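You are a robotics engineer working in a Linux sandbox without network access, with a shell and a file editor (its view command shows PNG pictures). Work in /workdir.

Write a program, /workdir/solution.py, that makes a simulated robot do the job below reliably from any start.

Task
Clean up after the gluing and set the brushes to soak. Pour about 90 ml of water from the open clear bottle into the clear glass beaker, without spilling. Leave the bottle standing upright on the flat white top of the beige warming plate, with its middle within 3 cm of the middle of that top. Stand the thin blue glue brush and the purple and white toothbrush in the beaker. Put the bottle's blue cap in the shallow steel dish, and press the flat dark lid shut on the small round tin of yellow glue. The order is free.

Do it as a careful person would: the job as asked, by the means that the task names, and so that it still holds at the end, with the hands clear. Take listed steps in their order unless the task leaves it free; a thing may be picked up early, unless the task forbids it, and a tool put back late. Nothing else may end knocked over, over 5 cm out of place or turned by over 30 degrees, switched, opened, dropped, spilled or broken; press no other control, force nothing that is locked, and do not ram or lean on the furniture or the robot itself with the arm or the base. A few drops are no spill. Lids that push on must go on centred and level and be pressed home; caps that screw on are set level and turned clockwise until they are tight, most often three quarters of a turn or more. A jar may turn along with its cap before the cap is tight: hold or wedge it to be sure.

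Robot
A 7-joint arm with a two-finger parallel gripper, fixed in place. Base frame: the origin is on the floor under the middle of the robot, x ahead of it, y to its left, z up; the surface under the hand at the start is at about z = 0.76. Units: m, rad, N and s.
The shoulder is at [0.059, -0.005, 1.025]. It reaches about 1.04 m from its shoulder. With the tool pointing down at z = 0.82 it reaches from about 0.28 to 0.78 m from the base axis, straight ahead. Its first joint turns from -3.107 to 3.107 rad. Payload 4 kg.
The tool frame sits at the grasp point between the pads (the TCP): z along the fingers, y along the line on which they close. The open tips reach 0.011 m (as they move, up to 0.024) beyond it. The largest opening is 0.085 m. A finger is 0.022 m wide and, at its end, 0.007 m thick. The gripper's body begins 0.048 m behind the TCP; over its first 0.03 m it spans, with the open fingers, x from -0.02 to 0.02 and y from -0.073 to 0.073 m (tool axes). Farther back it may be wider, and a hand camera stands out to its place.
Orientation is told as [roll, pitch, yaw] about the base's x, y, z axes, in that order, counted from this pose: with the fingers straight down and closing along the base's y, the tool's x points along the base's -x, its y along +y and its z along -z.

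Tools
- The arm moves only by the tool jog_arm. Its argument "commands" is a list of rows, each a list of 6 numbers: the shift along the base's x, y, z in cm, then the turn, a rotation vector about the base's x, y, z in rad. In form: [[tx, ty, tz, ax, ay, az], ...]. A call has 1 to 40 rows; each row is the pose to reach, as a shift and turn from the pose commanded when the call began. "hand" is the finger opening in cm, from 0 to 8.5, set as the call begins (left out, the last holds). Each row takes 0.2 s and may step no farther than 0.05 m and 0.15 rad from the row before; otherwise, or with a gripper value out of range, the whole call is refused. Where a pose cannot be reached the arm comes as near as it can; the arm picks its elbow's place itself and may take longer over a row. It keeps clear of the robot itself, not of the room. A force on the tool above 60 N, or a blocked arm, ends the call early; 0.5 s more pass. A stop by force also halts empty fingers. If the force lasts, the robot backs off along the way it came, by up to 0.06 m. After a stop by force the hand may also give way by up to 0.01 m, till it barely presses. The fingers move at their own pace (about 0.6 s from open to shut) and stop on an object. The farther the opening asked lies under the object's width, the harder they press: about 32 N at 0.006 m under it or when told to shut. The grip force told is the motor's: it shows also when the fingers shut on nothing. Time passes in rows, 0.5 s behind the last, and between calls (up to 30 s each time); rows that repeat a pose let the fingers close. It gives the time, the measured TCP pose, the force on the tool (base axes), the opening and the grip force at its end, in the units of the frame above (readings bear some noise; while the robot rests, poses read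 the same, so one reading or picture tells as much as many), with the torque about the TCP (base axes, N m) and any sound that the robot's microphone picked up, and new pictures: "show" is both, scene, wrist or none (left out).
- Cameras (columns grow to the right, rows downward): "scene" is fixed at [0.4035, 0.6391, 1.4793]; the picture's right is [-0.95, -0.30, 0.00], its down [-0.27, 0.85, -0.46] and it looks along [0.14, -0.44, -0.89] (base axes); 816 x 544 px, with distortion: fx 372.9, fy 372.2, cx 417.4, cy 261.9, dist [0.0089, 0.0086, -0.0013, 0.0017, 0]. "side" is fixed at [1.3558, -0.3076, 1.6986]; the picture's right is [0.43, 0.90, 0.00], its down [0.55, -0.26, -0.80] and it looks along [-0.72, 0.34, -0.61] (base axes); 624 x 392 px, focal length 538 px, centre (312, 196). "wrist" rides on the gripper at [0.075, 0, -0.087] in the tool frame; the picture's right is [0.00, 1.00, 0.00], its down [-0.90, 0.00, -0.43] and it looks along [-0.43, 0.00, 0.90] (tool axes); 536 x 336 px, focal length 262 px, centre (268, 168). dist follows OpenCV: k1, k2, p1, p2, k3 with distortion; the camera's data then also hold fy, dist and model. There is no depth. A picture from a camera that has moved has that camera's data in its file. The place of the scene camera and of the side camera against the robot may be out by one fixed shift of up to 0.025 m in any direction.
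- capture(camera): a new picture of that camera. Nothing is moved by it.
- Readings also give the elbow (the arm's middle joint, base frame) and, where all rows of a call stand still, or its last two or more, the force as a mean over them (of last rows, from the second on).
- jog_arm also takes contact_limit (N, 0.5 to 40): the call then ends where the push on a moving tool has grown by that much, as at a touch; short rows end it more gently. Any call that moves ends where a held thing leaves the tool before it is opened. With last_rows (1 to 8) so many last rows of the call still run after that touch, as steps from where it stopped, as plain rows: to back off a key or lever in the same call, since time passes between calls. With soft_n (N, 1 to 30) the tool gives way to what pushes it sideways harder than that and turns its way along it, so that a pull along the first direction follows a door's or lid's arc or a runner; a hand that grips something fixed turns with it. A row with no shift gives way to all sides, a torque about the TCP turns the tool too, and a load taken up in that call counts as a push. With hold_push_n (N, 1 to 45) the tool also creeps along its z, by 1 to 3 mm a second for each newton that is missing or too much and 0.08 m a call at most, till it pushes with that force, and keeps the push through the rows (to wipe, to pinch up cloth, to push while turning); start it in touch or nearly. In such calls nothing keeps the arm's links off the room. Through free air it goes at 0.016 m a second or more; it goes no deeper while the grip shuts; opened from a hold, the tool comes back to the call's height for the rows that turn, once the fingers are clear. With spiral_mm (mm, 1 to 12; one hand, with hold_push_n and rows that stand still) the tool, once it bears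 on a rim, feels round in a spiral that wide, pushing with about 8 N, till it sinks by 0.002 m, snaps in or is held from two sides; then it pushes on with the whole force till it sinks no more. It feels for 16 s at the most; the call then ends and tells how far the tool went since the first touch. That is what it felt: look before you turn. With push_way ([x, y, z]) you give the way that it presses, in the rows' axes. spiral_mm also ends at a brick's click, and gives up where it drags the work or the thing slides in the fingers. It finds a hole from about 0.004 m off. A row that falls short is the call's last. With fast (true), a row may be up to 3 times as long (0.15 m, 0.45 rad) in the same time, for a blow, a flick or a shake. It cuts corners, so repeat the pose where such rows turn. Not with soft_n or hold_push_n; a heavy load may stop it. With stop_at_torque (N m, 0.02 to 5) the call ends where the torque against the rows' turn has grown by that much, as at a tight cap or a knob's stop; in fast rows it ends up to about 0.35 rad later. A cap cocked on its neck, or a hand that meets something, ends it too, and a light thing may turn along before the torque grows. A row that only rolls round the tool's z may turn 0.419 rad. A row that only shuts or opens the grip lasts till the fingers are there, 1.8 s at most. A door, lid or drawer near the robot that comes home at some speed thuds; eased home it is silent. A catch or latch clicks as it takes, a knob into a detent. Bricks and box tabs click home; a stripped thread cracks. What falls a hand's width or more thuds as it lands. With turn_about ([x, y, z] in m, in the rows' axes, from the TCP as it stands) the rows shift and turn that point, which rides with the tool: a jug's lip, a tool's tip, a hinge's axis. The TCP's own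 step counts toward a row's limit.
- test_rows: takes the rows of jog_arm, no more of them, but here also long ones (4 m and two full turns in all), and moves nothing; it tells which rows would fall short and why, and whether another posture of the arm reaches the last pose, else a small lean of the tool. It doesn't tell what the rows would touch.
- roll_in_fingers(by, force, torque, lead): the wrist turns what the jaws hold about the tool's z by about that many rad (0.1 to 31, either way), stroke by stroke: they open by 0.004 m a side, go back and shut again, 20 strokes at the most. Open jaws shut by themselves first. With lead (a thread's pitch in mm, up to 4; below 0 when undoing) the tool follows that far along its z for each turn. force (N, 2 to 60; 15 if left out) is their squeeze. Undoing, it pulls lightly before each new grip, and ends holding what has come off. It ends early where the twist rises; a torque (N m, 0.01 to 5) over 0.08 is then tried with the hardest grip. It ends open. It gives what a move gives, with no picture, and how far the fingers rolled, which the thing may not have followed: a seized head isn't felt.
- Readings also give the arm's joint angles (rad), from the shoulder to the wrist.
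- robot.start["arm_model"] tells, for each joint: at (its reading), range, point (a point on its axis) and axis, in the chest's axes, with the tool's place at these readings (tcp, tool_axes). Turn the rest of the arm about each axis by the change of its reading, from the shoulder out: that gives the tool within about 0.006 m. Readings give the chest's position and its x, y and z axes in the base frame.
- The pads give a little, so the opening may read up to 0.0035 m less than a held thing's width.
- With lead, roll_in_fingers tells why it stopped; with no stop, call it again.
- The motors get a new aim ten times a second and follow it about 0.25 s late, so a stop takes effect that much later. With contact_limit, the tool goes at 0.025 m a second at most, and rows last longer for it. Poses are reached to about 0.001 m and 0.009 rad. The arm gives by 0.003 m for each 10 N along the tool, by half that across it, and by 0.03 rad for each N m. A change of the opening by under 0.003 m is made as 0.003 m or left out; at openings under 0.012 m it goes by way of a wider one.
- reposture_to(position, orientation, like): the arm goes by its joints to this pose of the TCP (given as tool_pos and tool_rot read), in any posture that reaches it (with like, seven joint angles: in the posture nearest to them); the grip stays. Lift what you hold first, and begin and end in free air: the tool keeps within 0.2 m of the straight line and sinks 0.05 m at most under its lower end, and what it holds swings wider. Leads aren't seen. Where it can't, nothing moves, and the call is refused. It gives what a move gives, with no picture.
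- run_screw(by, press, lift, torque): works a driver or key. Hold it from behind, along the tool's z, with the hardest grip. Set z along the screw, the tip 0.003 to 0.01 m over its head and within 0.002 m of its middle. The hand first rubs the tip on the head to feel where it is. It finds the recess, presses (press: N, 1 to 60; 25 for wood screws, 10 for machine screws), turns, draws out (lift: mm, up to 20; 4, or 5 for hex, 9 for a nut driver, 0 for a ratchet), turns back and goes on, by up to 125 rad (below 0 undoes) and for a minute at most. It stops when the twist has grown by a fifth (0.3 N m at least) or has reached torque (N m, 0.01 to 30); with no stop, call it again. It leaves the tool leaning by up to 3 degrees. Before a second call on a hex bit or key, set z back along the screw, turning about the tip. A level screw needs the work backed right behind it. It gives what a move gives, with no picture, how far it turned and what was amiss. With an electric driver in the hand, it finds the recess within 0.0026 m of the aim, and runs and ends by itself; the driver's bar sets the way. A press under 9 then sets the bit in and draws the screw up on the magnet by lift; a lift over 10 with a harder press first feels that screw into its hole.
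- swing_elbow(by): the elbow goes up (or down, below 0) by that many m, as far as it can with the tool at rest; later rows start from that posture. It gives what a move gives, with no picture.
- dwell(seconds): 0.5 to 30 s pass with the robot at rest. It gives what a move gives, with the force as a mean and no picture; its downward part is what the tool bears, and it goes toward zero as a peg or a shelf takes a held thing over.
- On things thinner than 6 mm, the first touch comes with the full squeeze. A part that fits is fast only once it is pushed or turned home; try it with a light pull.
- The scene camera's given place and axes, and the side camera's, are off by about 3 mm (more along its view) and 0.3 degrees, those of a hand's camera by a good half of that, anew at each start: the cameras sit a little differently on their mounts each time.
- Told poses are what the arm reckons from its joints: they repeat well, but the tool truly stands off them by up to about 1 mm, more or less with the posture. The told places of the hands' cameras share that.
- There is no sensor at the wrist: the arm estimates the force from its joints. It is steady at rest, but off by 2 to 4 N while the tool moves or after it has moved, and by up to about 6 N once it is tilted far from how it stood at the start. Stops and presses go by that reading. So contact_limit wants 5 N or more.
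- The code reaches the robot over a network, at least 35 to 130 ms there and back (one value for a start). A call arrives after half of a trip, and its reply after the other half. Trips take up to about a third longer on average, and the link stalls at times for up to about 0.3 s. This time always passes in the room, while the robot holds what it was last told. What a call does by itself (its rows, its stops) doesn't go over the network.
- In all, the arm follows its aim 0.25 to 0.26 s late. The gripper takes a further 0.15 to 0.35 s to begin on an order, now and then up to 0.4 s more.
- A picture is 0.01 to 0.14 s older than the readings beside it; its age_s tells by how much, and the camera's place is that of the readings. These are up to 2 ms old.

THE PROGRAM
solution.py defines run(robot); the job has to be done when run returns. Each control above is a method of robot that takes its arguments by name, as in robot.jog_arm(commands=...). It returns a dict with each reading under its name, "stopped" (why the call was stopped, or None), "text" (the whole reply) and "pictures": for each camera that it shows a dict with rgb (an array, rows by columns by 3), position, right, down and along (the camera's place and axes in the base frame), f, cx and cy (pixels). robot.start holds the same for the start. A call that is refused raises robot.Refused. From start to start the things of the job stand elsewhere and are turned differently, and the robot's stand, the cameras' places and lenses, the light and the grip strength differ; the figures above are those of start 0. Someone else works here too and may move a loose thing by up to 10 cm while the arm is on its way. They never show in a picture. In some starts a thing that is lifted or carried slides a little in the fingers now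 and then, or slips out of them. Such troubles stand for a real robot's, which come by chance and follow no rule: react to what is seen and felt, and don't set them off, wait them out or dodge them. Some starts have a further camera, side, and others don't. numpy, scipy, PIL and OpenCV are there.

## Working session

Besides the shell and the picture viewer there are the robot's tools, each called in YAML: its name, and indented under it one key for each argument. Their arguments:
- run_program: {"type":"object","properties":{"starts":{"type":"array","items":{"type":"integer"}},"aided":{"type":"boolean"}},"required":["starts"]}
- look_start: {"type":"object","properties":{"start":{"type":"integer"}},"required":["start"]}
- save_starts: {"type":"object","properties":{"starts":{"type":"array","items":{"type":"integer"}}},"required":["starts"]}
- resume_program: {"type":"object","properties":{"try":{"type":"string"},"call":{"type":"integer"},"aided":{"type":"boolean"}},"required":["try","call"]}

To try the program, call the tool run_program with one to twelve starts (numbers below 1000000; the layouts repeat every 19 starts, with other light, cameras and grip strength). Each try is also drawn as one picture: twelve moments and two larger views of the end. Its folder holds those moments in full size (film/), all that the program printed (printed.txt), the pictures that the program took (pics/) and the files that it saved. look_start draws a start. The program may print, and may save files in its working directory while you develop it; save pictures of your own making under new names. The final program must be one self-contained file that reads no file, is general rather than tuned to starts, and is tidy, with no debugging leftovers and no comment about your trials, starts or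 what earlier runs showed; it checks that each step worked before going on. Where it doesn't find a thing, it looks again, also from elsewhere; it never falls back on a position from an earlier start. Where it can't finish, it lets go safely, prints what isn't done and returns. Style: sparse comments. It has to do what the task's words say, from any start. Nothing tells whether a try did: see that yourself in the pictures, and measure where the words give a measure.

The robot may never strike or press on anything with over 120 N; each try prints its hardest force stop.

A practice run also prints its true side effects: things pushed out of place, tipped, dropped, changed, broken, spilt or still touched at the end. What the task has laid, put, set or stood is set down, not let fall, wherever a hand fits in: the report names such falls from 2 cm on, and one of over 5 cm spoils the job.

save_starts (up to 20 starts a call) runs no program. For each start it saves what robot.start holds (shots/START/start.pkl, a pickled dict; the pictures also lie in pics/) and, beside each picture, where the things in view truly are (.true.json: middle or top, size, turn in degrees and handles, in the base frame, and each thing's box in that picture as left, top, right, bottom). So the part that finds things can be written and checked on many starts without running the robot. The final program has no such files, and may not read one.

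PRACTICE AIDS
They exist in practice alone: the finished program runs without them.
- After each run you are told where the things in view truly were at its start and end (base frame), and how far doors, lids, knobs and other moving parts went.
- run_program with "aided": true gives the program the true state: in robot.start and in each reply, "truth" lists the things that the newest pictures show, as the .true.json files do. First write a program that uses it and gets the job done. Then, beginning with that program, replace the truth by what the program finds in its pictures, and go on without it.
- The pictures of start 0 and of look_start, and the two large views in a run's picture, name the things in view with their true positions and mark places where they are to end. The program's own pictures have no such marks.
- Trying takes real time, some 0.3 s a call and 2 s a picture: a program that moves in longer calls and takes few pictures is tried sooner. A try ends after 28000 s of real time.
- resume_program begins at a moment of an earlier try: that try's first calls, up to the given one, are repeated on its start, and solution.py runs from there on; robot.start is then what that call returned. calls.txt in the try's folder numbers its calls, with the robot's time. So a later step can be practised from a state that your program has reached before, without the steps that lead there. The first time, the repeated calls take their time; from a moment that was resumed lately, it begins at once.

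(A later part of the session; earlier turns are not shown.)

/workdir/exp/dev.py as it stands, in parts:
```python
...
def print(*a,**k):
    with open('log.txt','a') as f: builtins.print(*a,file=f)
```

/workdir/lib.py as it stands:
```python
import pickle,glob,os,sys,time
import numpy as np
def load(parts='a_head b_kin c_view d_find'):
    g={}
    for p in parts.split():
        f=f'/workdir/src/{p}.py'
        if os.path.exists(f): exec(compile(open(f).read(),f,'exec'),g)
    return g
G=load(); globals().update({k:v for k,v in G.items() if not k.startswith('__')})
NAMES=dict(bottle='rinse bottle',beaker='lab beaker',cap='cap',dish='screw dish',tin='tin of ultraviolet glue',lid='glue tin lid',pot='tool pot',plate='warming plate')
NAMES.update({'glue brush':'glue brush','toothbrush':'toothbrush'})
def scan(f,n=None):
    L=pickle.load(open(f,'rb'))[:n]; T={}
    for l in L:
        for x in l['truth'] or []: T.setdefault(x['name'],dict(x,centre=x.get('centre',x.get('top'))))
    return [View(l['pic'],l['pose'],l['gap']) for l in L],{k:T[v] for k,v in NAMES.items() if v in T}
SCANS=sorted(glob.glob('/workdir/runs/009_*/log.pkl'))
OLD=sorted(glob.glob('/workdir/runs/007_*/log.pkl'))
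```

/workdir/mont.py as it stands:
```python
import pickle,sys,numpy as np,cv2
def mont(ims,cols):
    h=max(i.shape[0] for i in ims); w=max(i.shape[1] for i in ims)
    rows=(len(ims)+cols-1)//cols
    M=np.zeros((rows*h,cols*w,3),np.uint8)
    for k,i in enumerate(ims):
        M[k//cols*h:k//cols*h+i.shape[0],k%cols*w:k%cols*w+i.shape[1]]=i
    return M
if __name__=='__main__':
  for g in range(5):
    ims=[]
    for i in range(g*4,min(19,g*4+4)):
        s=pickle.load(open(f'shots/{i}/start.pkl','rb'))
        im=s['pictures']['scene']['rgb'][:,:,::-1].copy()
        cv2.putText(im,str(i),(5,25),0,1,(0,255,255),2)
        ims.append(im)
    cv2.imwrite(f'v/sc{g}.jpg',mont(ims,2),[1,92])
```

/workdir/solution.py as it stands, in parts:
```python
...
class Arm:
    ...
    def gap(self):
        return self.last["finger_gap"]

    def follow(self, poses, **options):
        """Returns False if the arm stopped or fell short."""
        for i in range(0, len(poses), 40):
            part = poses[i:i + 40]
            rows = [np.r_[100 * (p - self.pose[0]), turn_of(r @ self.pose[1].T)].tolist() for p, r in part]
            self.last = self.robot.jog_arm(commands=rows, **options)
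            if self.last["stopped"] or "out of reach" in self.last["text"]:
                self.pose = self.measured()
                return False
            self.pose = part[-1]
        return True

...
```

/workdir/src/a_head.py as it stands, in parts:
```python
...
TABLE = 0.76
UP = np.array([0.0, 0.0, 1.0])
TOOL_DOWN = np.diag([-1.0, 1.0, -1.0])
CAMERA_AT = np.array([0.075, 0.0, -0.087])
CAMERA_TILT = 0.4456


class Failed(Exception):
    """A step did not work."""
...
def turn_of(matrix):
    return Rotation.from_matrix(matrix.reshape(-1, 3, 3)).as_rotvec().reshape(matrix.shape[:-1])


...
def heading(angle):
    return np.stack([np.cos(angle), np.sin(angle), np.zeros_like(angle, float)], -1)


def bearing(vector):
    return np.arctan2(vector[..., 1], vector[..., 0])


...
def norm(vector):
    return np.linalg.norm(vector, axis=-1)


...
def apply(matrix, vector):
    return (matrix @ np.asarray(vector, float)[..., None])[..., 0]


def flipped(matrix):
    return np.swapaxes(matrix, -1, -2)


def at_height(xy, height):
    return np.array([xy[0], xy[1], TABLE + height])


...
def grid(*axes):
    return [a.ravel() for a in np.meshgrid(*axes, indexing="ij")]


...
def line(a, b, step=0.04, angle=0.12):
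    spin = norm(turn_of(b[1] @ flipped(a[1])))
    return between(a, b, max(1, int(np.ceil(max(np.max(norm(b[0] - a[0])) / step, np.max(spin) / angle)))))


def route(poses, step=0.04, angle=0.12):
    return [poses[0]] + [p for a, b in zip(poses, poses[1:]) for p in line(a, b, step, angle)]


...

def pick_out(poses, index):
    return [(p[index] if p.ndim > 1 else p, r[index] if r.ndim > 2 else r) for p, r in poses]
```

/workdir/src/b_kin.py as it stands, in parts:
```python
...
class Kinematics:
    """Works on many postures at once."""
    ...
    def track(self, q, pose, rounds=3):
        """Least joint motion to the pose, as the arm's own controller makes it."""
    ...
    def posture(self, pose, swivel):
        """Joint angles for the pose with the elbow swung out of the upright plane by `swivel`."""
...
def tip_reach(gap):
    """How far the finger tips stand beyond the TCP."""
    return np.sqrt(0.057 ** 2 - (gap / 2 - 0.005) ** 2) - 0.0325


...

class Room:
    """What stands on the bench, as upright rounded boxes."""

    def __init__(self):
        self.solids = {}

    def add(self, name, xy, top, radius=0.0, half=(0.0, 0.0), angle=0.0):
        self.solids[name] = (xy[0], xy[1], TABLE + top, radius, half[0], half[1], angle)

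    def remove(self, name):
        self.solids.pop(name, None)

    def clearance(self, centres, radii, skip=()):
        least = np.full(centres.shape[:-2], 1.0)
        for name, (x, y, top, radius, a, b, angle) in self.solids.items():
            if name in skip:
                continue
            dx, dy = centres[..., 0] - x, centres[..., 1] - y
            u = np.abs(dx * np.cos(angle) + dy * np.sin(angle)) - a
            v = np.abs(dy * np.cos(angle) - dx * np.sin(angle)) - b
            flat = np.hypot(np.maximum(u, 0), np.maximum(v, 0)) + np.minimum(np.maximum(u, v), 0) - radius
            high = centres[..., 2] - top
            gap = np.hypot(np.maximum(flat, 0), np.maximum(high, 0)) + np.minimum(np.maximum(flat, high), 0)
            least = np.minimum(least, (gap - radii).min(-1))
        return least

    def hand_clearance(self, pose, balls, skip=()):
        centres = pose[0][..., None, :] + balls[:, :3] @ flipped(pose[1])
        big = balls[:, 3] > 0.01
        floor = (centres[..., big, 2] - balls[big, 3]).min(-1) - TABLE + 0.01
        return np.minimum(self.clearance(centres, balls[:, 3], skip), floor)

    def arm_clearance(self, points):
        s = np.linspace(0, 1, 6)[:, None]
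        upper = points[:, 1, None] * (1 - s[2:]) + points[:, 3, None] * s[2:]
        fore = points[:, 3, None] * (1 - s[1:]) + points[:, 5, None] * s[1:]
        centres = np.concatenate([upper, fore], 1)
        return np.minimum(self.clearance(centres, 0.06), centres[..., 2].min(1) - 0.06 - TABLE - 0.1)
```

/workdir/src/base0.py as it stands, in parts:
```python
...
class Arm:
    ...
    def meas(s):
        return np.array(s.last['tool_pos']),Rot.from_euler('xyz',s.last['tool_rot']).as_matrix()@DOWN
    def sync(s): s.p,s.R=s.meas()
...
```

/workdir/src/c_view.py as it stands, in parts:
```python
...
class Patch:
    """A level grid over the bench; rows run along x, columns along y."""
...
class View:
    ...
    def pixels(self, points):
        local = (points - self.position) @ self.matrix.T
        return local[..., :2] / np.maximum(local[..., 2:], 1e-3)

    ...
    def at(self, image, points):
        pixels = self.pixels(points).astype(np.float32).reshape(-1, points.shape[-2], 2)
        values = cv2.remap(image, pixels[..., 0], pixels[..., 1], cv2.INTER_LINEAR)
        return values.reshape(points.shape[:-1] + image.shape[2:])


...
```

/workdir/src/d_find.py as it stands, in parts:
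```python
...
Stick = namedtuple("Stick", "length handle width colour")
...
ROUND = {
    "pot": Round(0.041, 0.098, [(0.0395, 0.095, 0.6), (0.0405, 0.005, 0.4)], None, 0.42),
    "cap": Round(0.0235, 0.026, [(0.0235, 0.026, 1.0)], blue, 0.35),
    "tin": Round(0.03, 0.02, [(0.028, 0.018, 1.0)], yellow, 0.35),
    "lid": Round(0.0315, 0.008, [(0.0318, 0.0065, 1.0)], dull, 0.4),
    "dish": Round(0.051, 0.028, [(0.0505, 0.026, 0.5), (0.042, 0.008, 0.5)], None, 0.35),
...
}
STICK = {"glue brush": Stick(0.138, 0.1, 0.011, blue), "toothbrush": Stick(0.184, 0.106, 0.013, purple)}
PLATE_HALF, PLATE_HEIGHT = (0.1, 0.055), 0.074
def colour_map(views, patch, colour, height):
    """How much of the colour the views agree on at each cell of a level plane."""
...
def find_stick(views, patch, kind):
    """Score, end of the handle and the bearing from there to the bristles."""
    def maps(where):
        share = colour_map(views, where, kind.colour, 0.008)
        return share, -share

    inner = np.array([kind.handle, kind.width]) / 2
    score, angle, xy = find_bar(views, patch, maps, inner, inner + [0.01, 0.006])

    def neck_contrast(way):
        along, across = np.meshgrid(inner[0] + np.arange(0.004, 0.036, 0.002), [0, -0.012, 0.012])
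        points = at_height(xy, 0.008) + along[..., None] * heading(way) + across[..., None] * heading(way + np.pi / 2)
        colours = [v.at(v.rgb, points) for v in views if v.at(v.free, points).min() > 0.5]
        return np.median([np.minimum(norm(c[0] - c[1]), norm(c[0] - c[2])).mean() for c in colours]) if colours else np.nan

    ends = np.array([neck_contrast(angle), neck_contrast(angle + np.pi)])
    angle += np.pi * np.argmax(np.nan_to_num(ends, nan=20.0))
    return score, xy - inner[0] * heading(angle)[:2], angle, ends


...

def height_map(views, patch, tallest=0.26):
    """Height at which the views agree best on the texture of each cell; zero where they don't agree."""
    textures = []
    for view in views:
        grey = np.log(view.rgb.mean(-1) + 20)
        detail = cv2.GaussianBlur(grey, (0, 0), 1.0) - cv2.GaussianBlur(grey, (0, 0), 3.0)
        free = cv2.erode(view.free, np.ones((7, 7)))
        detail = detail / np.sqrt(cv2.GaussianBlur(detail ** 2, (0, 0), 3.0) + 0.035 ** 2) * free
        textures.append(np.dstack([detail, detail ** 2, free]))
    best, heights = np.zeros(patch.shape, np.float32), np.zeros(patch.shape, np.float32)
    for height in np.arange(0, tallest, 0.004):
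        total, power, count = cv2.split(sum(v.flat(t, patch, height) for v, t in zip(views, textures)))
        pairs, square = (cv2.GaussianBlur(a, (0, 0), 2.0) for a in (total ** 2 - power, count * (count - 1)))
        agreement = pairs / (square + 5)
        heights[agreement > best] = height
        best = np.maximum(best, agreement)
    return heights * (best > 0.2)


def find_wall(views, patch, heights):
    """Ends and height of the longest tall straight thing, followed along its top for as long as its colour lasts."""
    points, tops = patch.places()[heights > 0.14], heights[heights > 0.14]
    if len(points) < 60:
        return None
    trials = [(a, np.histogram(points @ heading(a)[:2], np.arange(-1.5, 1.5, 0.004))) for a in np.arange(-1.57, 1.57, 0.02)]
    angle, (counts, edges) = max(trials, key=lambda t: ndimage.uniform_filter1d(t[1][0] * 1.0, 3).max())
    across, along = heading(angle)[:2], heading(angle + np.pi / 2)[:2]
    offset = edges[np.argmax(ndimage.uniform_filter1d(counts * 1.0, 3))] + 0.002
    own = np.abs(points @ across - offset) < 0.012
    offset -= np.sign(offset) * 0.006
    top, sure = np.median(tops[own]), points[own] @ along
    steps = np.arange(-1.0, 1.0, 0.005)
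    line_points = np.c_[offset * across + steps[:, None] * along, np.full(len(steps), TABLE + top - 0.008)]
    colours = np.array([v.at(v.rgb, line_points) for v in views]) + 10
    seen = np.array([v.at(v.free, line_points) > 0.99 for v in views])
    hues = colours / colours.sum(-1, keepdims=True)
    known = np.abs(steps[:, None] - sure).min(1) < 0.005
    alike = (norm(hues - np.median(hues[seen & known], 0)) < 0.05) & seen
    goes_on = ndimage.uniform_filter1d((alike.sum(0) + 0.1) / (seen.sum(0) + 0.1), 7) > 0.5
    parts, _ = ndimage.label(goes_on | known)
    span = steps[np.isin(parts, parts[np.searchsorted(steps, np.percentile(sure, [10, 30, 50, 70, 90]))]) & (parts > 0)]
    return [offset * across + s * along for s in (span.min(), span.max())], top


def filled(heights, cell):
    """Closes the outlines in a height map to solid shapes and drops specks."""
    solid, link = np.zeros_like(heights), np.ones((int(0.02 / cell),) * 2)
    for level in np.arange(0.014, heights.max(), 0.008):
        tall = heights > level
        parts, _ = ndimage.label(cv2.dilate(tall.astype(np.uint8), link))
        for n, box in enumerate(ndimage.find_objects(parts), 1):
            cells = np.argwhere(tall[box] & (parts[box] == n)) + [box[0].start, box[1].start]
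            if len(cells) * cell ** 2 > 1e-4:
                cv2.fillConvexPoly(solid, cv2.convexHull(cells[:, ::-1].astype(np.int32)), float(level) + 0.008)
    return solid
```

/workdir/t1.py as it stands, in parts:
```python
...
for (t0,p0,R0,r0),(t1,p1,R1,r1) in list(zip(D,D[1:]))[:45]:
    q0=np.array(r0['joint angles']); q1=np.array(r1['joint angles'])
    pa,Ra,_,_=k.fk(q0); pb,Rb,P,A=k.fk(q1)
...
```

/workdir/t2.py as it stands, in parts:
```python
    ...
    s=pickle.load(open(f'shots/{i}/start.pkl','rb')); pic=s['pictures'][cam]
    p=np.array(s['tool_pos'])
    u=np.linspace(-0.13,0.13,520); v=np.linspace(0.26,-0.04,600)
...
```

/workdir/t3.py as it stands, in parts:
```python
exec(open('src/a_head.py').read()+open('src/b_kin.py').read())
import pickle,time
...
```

View /workdir/v/s.jpg

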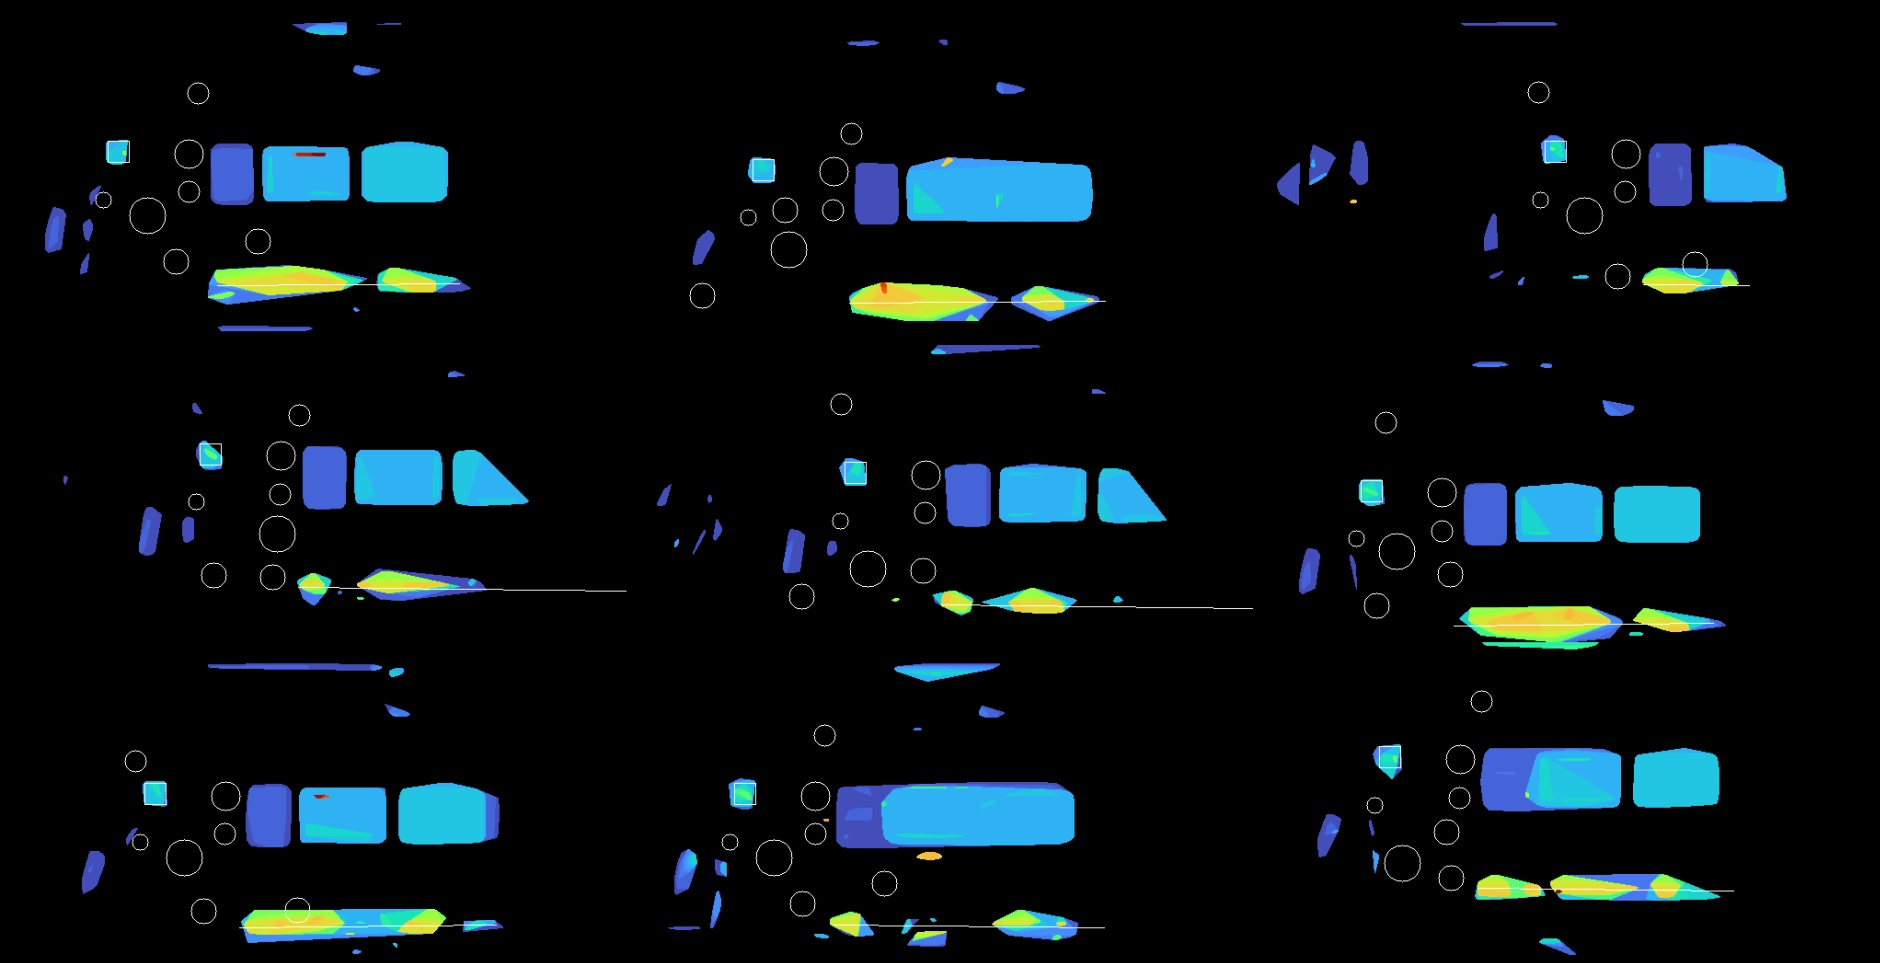

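```bash
cd /workdir && python3 - <<'E'
s=open('src/d_find.py').read()
s=s.replace("tallest=0.26","tallest=0.2")
s=s.replace("""    return heights * (best > 0.2)
""","""    sure = best > 0.2
    points, score, votes = np.c_[patch.places()[sure], TABLE + heights[sure]], best[sure], np.zeros(sure.sum())
    for view in views:
        column, row = np.round(view.pixels(points)).astype(int).T
        inside = (column >= 0) & (column < view.free.shape[1]) & (row >= 0) & (row < view.free.shape[0])
        pixel, strongest = (row[inside], column[inside]), np.zeros_like(view.free)
        np.maximum.at(strongest, pixel, score[inside])
        first = score[inside] > 0.7 * cv2.dilate(strongest, np.ones((5, 5)))[pixel]
        votes[inside] += view.free[pixel] * (first - 0.5)
    sure[sure] = votes > 0
    return heights * sure
""")
s=s.replace("Height at which the views agree best on the texture of each cell; zero where they don't agree.","Height at which the views agree on the texture of each cell, unless its rays are better explained elsewhere.")
s=s.replace("""def filled(heights, cell):
    \"\"\"Closes the outlines in a height map to solid shapes and drops specks.\"\"\"
    solid, link = np.zeros_like(heights), np.ones((int(0.02 / cell),) * 2)""","""def filled(heights, cell, bridge):
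    \"\"\"Closes the outlines in a height map to solid shapes and drops specks.\"\"\"
    solid, link = np.zeros_like(heights), np.ones((int(bridge / cell),) * 2)""")
s=s.replace("float(level) + 0.008","float(level) + 0.006").replace("> 1e-4:","> 6e-5:")
s=s.replace("return [offset * across + s * along for s in (span.min(), span.max())], top","return offset * across + (span.min() + span.max()) / 2 * along, angle, np.ptp(span) / 2, top")
s=s.replace("Ends and height of the longest tall straight thing, followed","Middle, facing, half length and top of the tall straight board, followed")
s+='''

def fixtures(views, patch, movable, near):
    """Heights of all that stands about, but for the `movable` circles. The board is sought at x under `near`."""
    heights, places = height_map(views, patch), patch.places()
    for xy, radius in movable:
        heights[norm(places - xy) < radius + 0.012] = 0
    wall = find_wall(views, patch, heights * (places[..., 0] < near))
    if wall is None:
        return filled(heights, patch.cell, 0.02)
    middle, angle, half, top = wall
    ahead, aside = (places - middle) @ heading(angle)[:2], np.abs((places - middle) @ heading(angle + np.pi / 2)[:2])
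    board = (ahead < 0.006) & (ahead > -0.03) & (aside < half + 0.015)
    fittings = filled(np.minimum(heights, top) * (ahead > 0.012) * (ahead < 0.045), patch.cell, 0.005)
    return np.max([filled(heights * (ahead > 0.045), patch.cell, 0.02), fittings, board * (top + 0.028)], 0)
'''
open('src/d_find.py','w').write(s)
E
cat > t8.py <<'E'
from lib import *
P=Patch((0.15,-0.9),(1.02,0.8),0.0025); ims=[]
for f in SCANS+OLD[:2]:
    V,T=scan(f); t0=time.time(); pl=T['plate']['centre']
    mv=[(T[k]['centre'][:2],ROUND[k].radius) for k in ROUND]+[(np.array(T[k]['centre'][:2])+s*heading(np.radians(T[k]['yaw']))[:2],.007) for k in STICK for s in np.linspace(-.5,.5,12)*STICK[k].length]
    S=fixtures(V,P,mv,pl[0]-.15); print(round(time.time()-t0,1),S.max())
    im=cv2.applyColorMap((S/.26*255).astype(np.uint8),cv2.COLORMAP_TURBO)*(S>0)[...,None]; im=im.astype(np.uint8)
    px=lambda p: tuple(int(a) for a in ((np.array(p[:2])-P.low)/P.cell)[::-1])
    for k in ROUND: cv2.circle(im,px(T[k]['centre']),int(ROUND[k].radius/P.cell),(255,255,255),1)
    cv2.rectangle(im,px(np.array(pl[:2])+[.034,.481]),px(np.array(pl[:2])+[.092,.539]),(255,255,255),1)
    for dy in (.23,.03): cv2.rectangle(im,px(np.array(pl[:2])+[-.3,dy-.018]),px(np.array(pl[:2])+[-.258,dy+.018]),(255,255,255),1)
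    ims.append(im[::-1,::-1])
from mont import mont
cv2.imwrite('v/s.jpg',cv2.resize(mont(ims,3),None,fx=.92,fy=.92,interpolation=cv2.INTER_AREA),[1,95])
E
python3 t8.py | tr '\n' ';'
```

```text
6.0 0.17999999;5.4 0.17199999;5.4 0.17199999;5.4 0.176;5.6 0.176;5.5 0.184;5.4 0.176;4.3 0.176;4.2 0.17999999;
```

View /workdir/v/s.jpg

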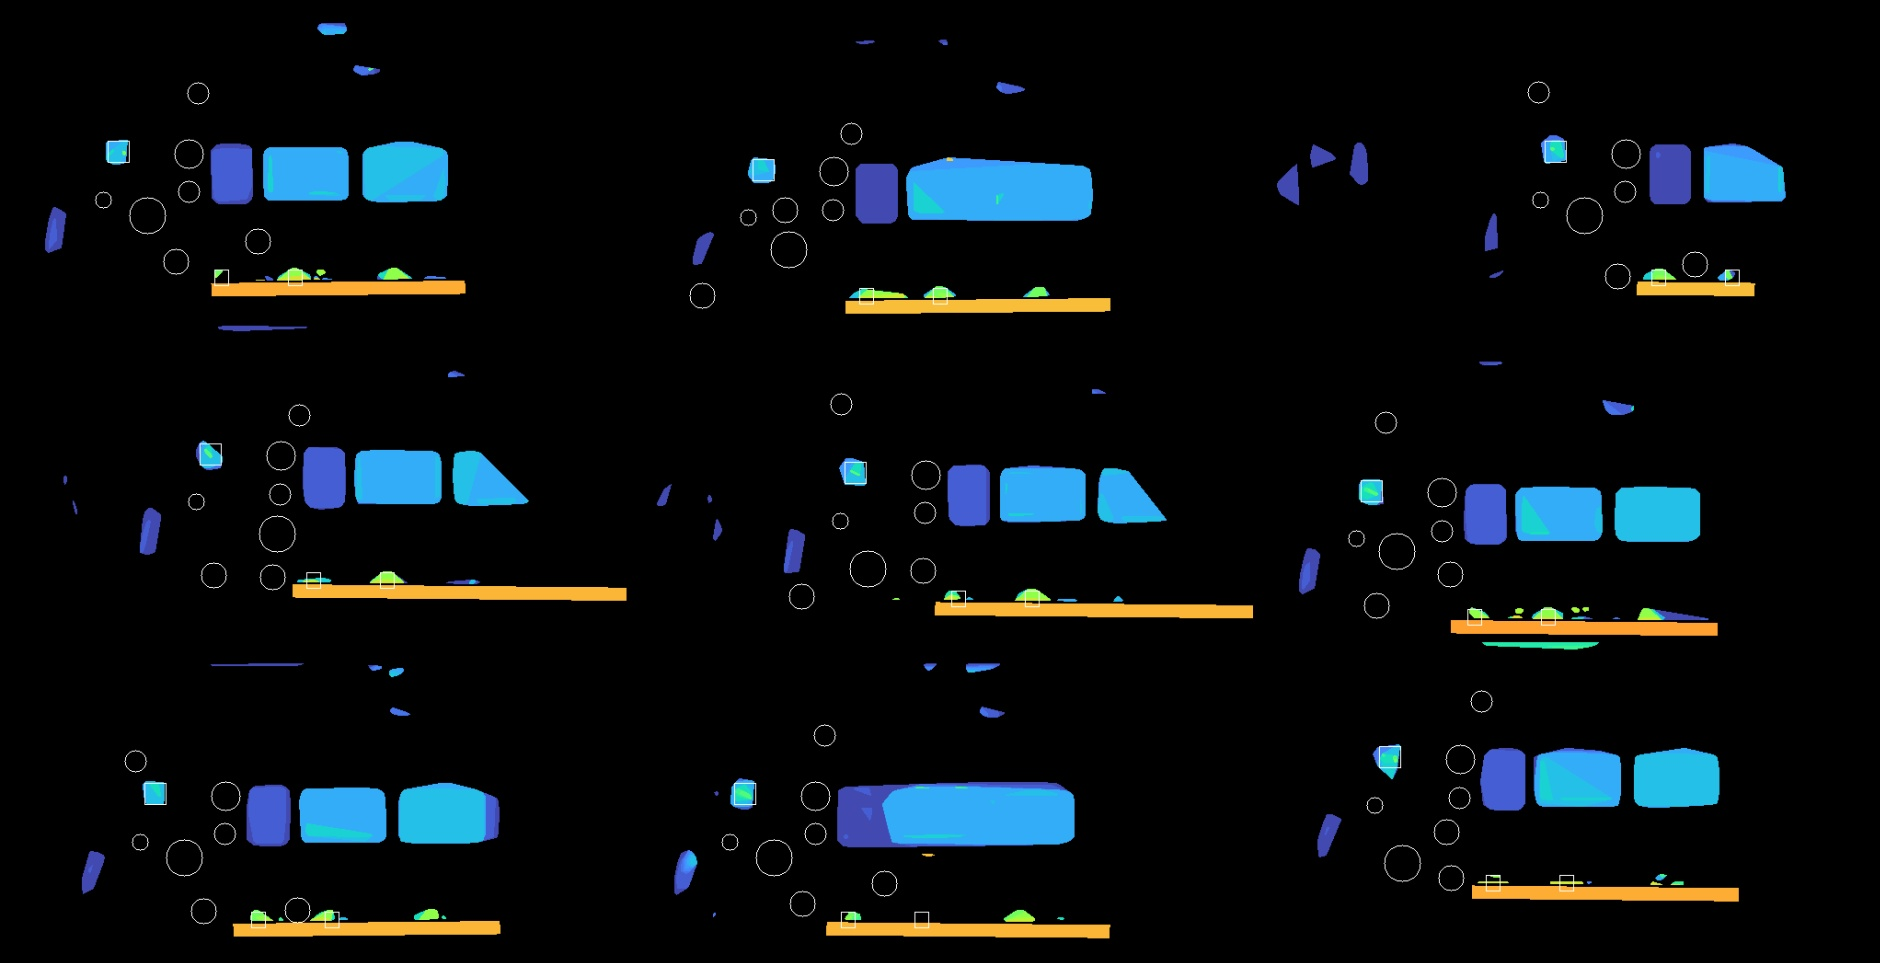

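```bash
cd /workdir && python3 - <<'E'
s=open('src/d_find.py').read()
s=s.replace("""    for xy, radius in movable:
        heights[norm(places - xy) < radius + 0.012] = 0
""","""    apart = np.min([norm(places - xy) - radius for xy, radius in movable], 0)
    heights[apart < 0.012] = 0
""")
s=s.replace("""    board = (ahead < 0.006) & (ahead > -0.03) & (aside < half + 0.015)
    fittings = filled(np.minimum(heights, top) * (ahead > 0.012) * (ahead < 0.045), patch.cell, 0.005)
    return np.max([filled(heights * (ahead > 0.045), patch.cell, 0.02), fittings, board * (top + 0.028)], 0)
""","""    board = (ahead < 0.006) & (ahead > -0.03) & (aside < half + 0.015)
    sockets = (ahead > 0) & (ahead < 0.042) & (aside < half - 0.015)
    plugs = filled(np.minimum(heights, top) * sockets * (ahead > 0.012), patch.cell, 0.005)
    return np.max([filled(heights * (ahead > 0.045), patch.cell, 0.02), board * (top + 0.028), plugs,
                   sockets * (apart > 0.04) * (top - 0.02)], 0)
""")
s=s.replace("""        share = colour_map(views, where, kind.colour, 0.008)
        return share, -share
""","""        share = colour_map(views, where, kind.colour, 0.008)
        bridge = cv2.getStructuringElement(cv2.MORPH_ELLIPSE, (int(0.005 / where.cell) * 2 + 1,) * 2)
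        return cv2.morphologyEx(share, cv2.MORPH_CLOSE, bridge), -share
""")
s=s.replace("angle, ends\n","angle\n").replace("Stick(0.184, 0.106, 0.013, purple)","Stick(0.181, 0.104, 0.013, purple)")
open('src/d_find.py','w').write(s)

s=open('src/a_head.py').read()
i=s.index('def pick_out')
s=s[:i]+'''def shifted(pose, xy):
    return pose[0] + [xy[0], xy[1], 0], pose[1]


def compose(a, b):
    return a[0] + apply(a[1], b[0]), a[1] @ b[1]


def inverse(pose):
    return -apply(flipped(pose[1]), pose[0]), flipped(pose[1])


def take(pose, index):
    return pose[0][index] if pose[0].ndim > 1 else pose[0], pose[1][index] if pose[1].ndim > 2 else pose[1]


def sighting(frame, point, depth, right=0.0, up=0.0):
    """The tool pose from which the hand camera sees the point that far off its middle."""
    ray = np.stack(np.broadcast_arrays(right, -up, 1.0), -1) @ CAMERA_AXES
    return point - apply(frame, CAMERA_AT + depth * ray), frame
'''
s=s.replace("CAMERA_TILT = 0.4456\n","CAMERA_TILT = 0.4456\nCAMERA_AXES = np.array([[0.0, 1.0, 0.0], [-0.9024, 0.0, -0.431], [-0.431, 0.0, 0.9024]])\n")
s=s.replace("""def at_height(xy, height):
    return np.array([xy[0], xy[1], TABLE + height])""","""def at_height(xy, height):
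    return np.array([xy[0], xy[1], TABLE]) + np.multiply.outer(height, UP)""")
open('src/a_head.py','w').write(s)

s=open('src/b_kin.py').read()
i=s.index('class Room')
s=s[:i].replace("- 0.0325","- 0.0322")+'''class Room:
    """What stands on the bench: fixtures as a field of distances, loose things as upright cylinders."""

    def __init__(self):
        self.cylinders, self.field, self.low, self.cell = {}, np.ones((2, 2, 2)), np.zeros(3), 0.005

    def furnish(self, patch, heights):
        heights = ndimage.maximum_filter(heights, 2)[::2, ::2]
        self.low, self.cell = at_height(patch.low, 0.0), 2 * patch.cell
        if heights.any():
            empty = heights[..., None] <= np.arange(0, 0.4, self.cell)
            self.field = ndimage.distance_transform_edt(empty, sampling=self.cell).astype(np.float32)

    def clearance(self, centres, radii, skip=()):
        index = np.moveaxis((centres - self.low) / self.cell, -1, 0)
        gap = ndimage.map_coordinates(self.field, index, order=1, mode="nearest")
        for name, parts in self.cylinders.items():
            for xy, radius, top in parts if name not in skip else ():
                flat = np.hypot(centres[..., 0] - xy[0], centres[..., 1] - xy[1]) - radius
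                high = centres[..., 2] - TABLE - top
                outside = np.hypot(np.maximum(flat, 0), np.maximum(high, 0))
                gap = np.minimum(gap, outside + np.minimum(np.maximum(flat, high), 0))
        return (gap - radii).min(-1)

    def hand_clearance(self, pose, balls, skip=()):
        centres = pose[0][..., None, :] + balls[:, :3] @ flipped(pose[1])
        big = balls[:, 3] > 0.015
        floor = (centres[..., big, 2] - balls[big, 3]).min(-1) - TABLE + 0.01
        return np.minimum(self.clearance(centres, balls[:, 3], skip), floor)

    def arm_clearance(self, points):
        s = np.linspace(0, 1, 6)[:, None]
        upper = points[:, 1, None] * (1 - s[2:]) + points[:, 3, None] * s[2:]
        fore = points[:, 3, None] * (1 - s[1:]) + points[:, 5, None] * s[1:]
        centres = np.concatenate([upper, fore], 1)
        pole = norm(centres[..., :2] - POLE).min(1) - 0.11
        return np.min([self.clearance(centres, 0.06), centres[..., 2].min(1) - TABLE - 0.16, pole], 0)
'''
open('src/b_kin.py','w').write(s)
s=open('src/a_head.py').read()
s=s.replace("CAMERA_AT =","POLE = np.array([-0.035, 0.158])\nCAMERA_AT =",1)
open('src/a_head.py','w').write(s)
E
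cat > src/e_arm.py <<'E'


# ---------------------------------------------------------------- moving

Leg = namedtuple("Leg", "pose balls skip", defaults=[()])
TRAVEL_HEIGHT = 0.31


class Arm:
    def __init__(self, robot):
        self.robot, self.last = robot, robot.start
        self.kin, self.room = Kinematics(robot.start), Room()
        self.room.cylinders["arm"] = [(self.kin.shoulder[:2], 0.06, self.kin.shoulder[2] - TABLE + 0.06)]
        self.pose = self.measured()

    def measured(self):
        frame = Rotation.from_euler("xyz", self.last["tool_rot"]).as_matrix() @ TOOL_DOWN
        return np.array(self.last["tool_pos"], float), frame

    @property
    def joints(self):
        return np.array(self.last["joint angles"], float)

    @property
    def gap(self):
        return self.last["finger_gap"]

    def follow(self, poses, **options):
        """Returns False if the arm stopped or fell short."""
        for i in range(0, len(poses), 40):
            part = poses[i:i + 40]
            rows = [np.r_[100 * (p - self.pose[0]), turn_of(r @ self.pose[1].T)].tolist() for p, r in part]
            self.last = self.robot.jog_arm(commands=rows, **options)
            if self.last["stopped"] or "out of reach" in self.last["text"]:
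                self.pose = self.measured()
                self.sync()
                return False
            self.pose = part[-1]
        return True

    def sync(self):
        """Takes the pose in which the arm has come to rest as the commanded one."""
        self.last = self.robot.jog_arm(commands=[[0.0] * 6] * 2)
        self.pose = self.measured()

    def attempt(self, *poses, step=0.035, angle=0.1, **options):
        path = route([self.pose, *poses], step, angle)[1:]
        return self.follow(path + path[-1:], **options)

    def go(self, *poses, **options):
        if not self.attempt(*poses, **options):
            raise Failed("the arm was stopped on its way")

    def grip(self, gap):
        self.follow([self.pose] * 6, hand=100 * float(np.clip(gap, 0, 0.085)))

    def reposture(self, pose, q):
        rot = Rotation.from_matrix(pose[1] @ TOOL_DOWN).as_euler("xyz")
        try:
            self.last = self.robot.reposture_to(position=pose[0].tolist(), orientation=rot.tolist(), like=q.tolist())
        except self.robot.Refused:
            return False
        self.pose = self.measured()
        arrived = norm(self.pose[0] - pose[0]) < 0.004
        if arrived:
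            self.pose = pose
        return arrived

    def overhead(self, pose):
        """A pose high above this one, drawn in as far as the arm's reach needs."""
        place = pose[0] + np.maximum(TABLE + TRAVEL_HEIGHT - pose[0][..., 2:], 0) * UP
        wrist = place - self.kin.lengths[2] * pose[1][..., 2] - self.kin.shoulder
        most = np.sqrt(np.maximum((self.kin.lengths[:2].sum() - 0.04) ** 2 - wrist[..., 2] ** 2, 0))
        return place - np.maximum(norm(wrist[..., :2]) - most, 0)[..., None] * heading(bearing(wrist)), pose[1]

    def rehearse(self, q, path):
        """Follows the path in thought. Returns the least room left to the joints' limits and to the arm's links."""
        slack, clear = np.full(len(q), 1.0), np.full(len(q), 1.0)
        for pose in path:
            before = q
            q, error, points = self.kin.track(q, pose, 2)
            lost = (error > 0.002) | (np.abs(q - before).max(1) > 0.5)
            slack = np.minimum(slack, np.where(lost, -1, self.kin.slack(q)))
            clear = np.minimum(clear, self.room.arm_clearance(points))
        return slack, clear

    def ways(self, legs, cost, from_here=False):
        """Candidates for which all legs can be moved, best first, each as (index, poses, first posture)."""
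        if from_here:
            legs = [legs[0]._replace(pose=self.pose)] + legs
        clear = np.full(len(cost), 1.0)
        for before, leg in zip(legs, legs[1:]):
            for pose in line(before.pose, leg.pose, 0.02, 0.15):
                clear = np.minimum(clear, self.room.hand_clearance(pose, leg.balls, leg.skip))
        merit = 16 * np.minimum(clear, 0.025) - cost
        free = np.array([i for i in np.argsort(-merit) if clear[i] > 0], int)
        for part in np.split(free, np.arange(300, len(free), 300)) if len(free) else ():
            index, swivel = grid(part, [0.0] if from_here else [0.0, -0.35, 0.35, -0.7, 0.7])
            poses = [take(leg.pose, index) for leg in legs]
            q = np.tile(self.joints, (len(index), 1)) if from_here else self.kin.posture(poses[0], swivel)
            slack, links = self.rehearse(q, route(poses))
            score = merit[index] + np.minimum(slack, 0.4) + 6 * np.minimum(links, 0.04) - 0.08 * np.abs(swivel)
            for i in [i for i in np.argsort(-score) if slack[i] > 0.08 and links[i] > 0][:6]:
                yield index[i], [take(pose, i) for pose in poses[from_here:]], q[i]

    def set_out(self, legs, cost):
        """Goes to the first leg of the best candidate. Returns its index and its poses."""
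        for index, poses, q in self.ways(legs, cost):
            if self.reposture(poses[0], q):
                slack, links = self.rehearse(self.joints[None], route(poses))
                if slack[0] > 0.04 and links[0] > -0.005:
                    return index, poses
        raise Failed("the arm finds no free way")

    def choose(self, legs, cost):
        """The best candidate that the arm can follow from where it is."""
        for index, poses, _ in self.ways(legs, cost, from_here=True):
            return index, poses
        raise Failed("the arm finds no free way")
E
python3 - <<'E'
import re
t=open('/workdir/runs/010_start0/calls.txt').read().split('\n')
for l in t[-22:-8]: print(l[:200])
E
```

```text
64 134.9 s reposture_to
65 136.9 s jog_arm
66 137.0 s capture
67 138.3 s jog_arm
68 138.4 s capture
69 139.6 s jog_arm
70 139.7 s capture
71 142.1 s jog_arm
72 142.2 s capture
73 149.6 s jog_arm
74 149.7 s capture
75 151.7 s jog_arm
76 152.9 s jog_arm
77 153.0 s capture
```

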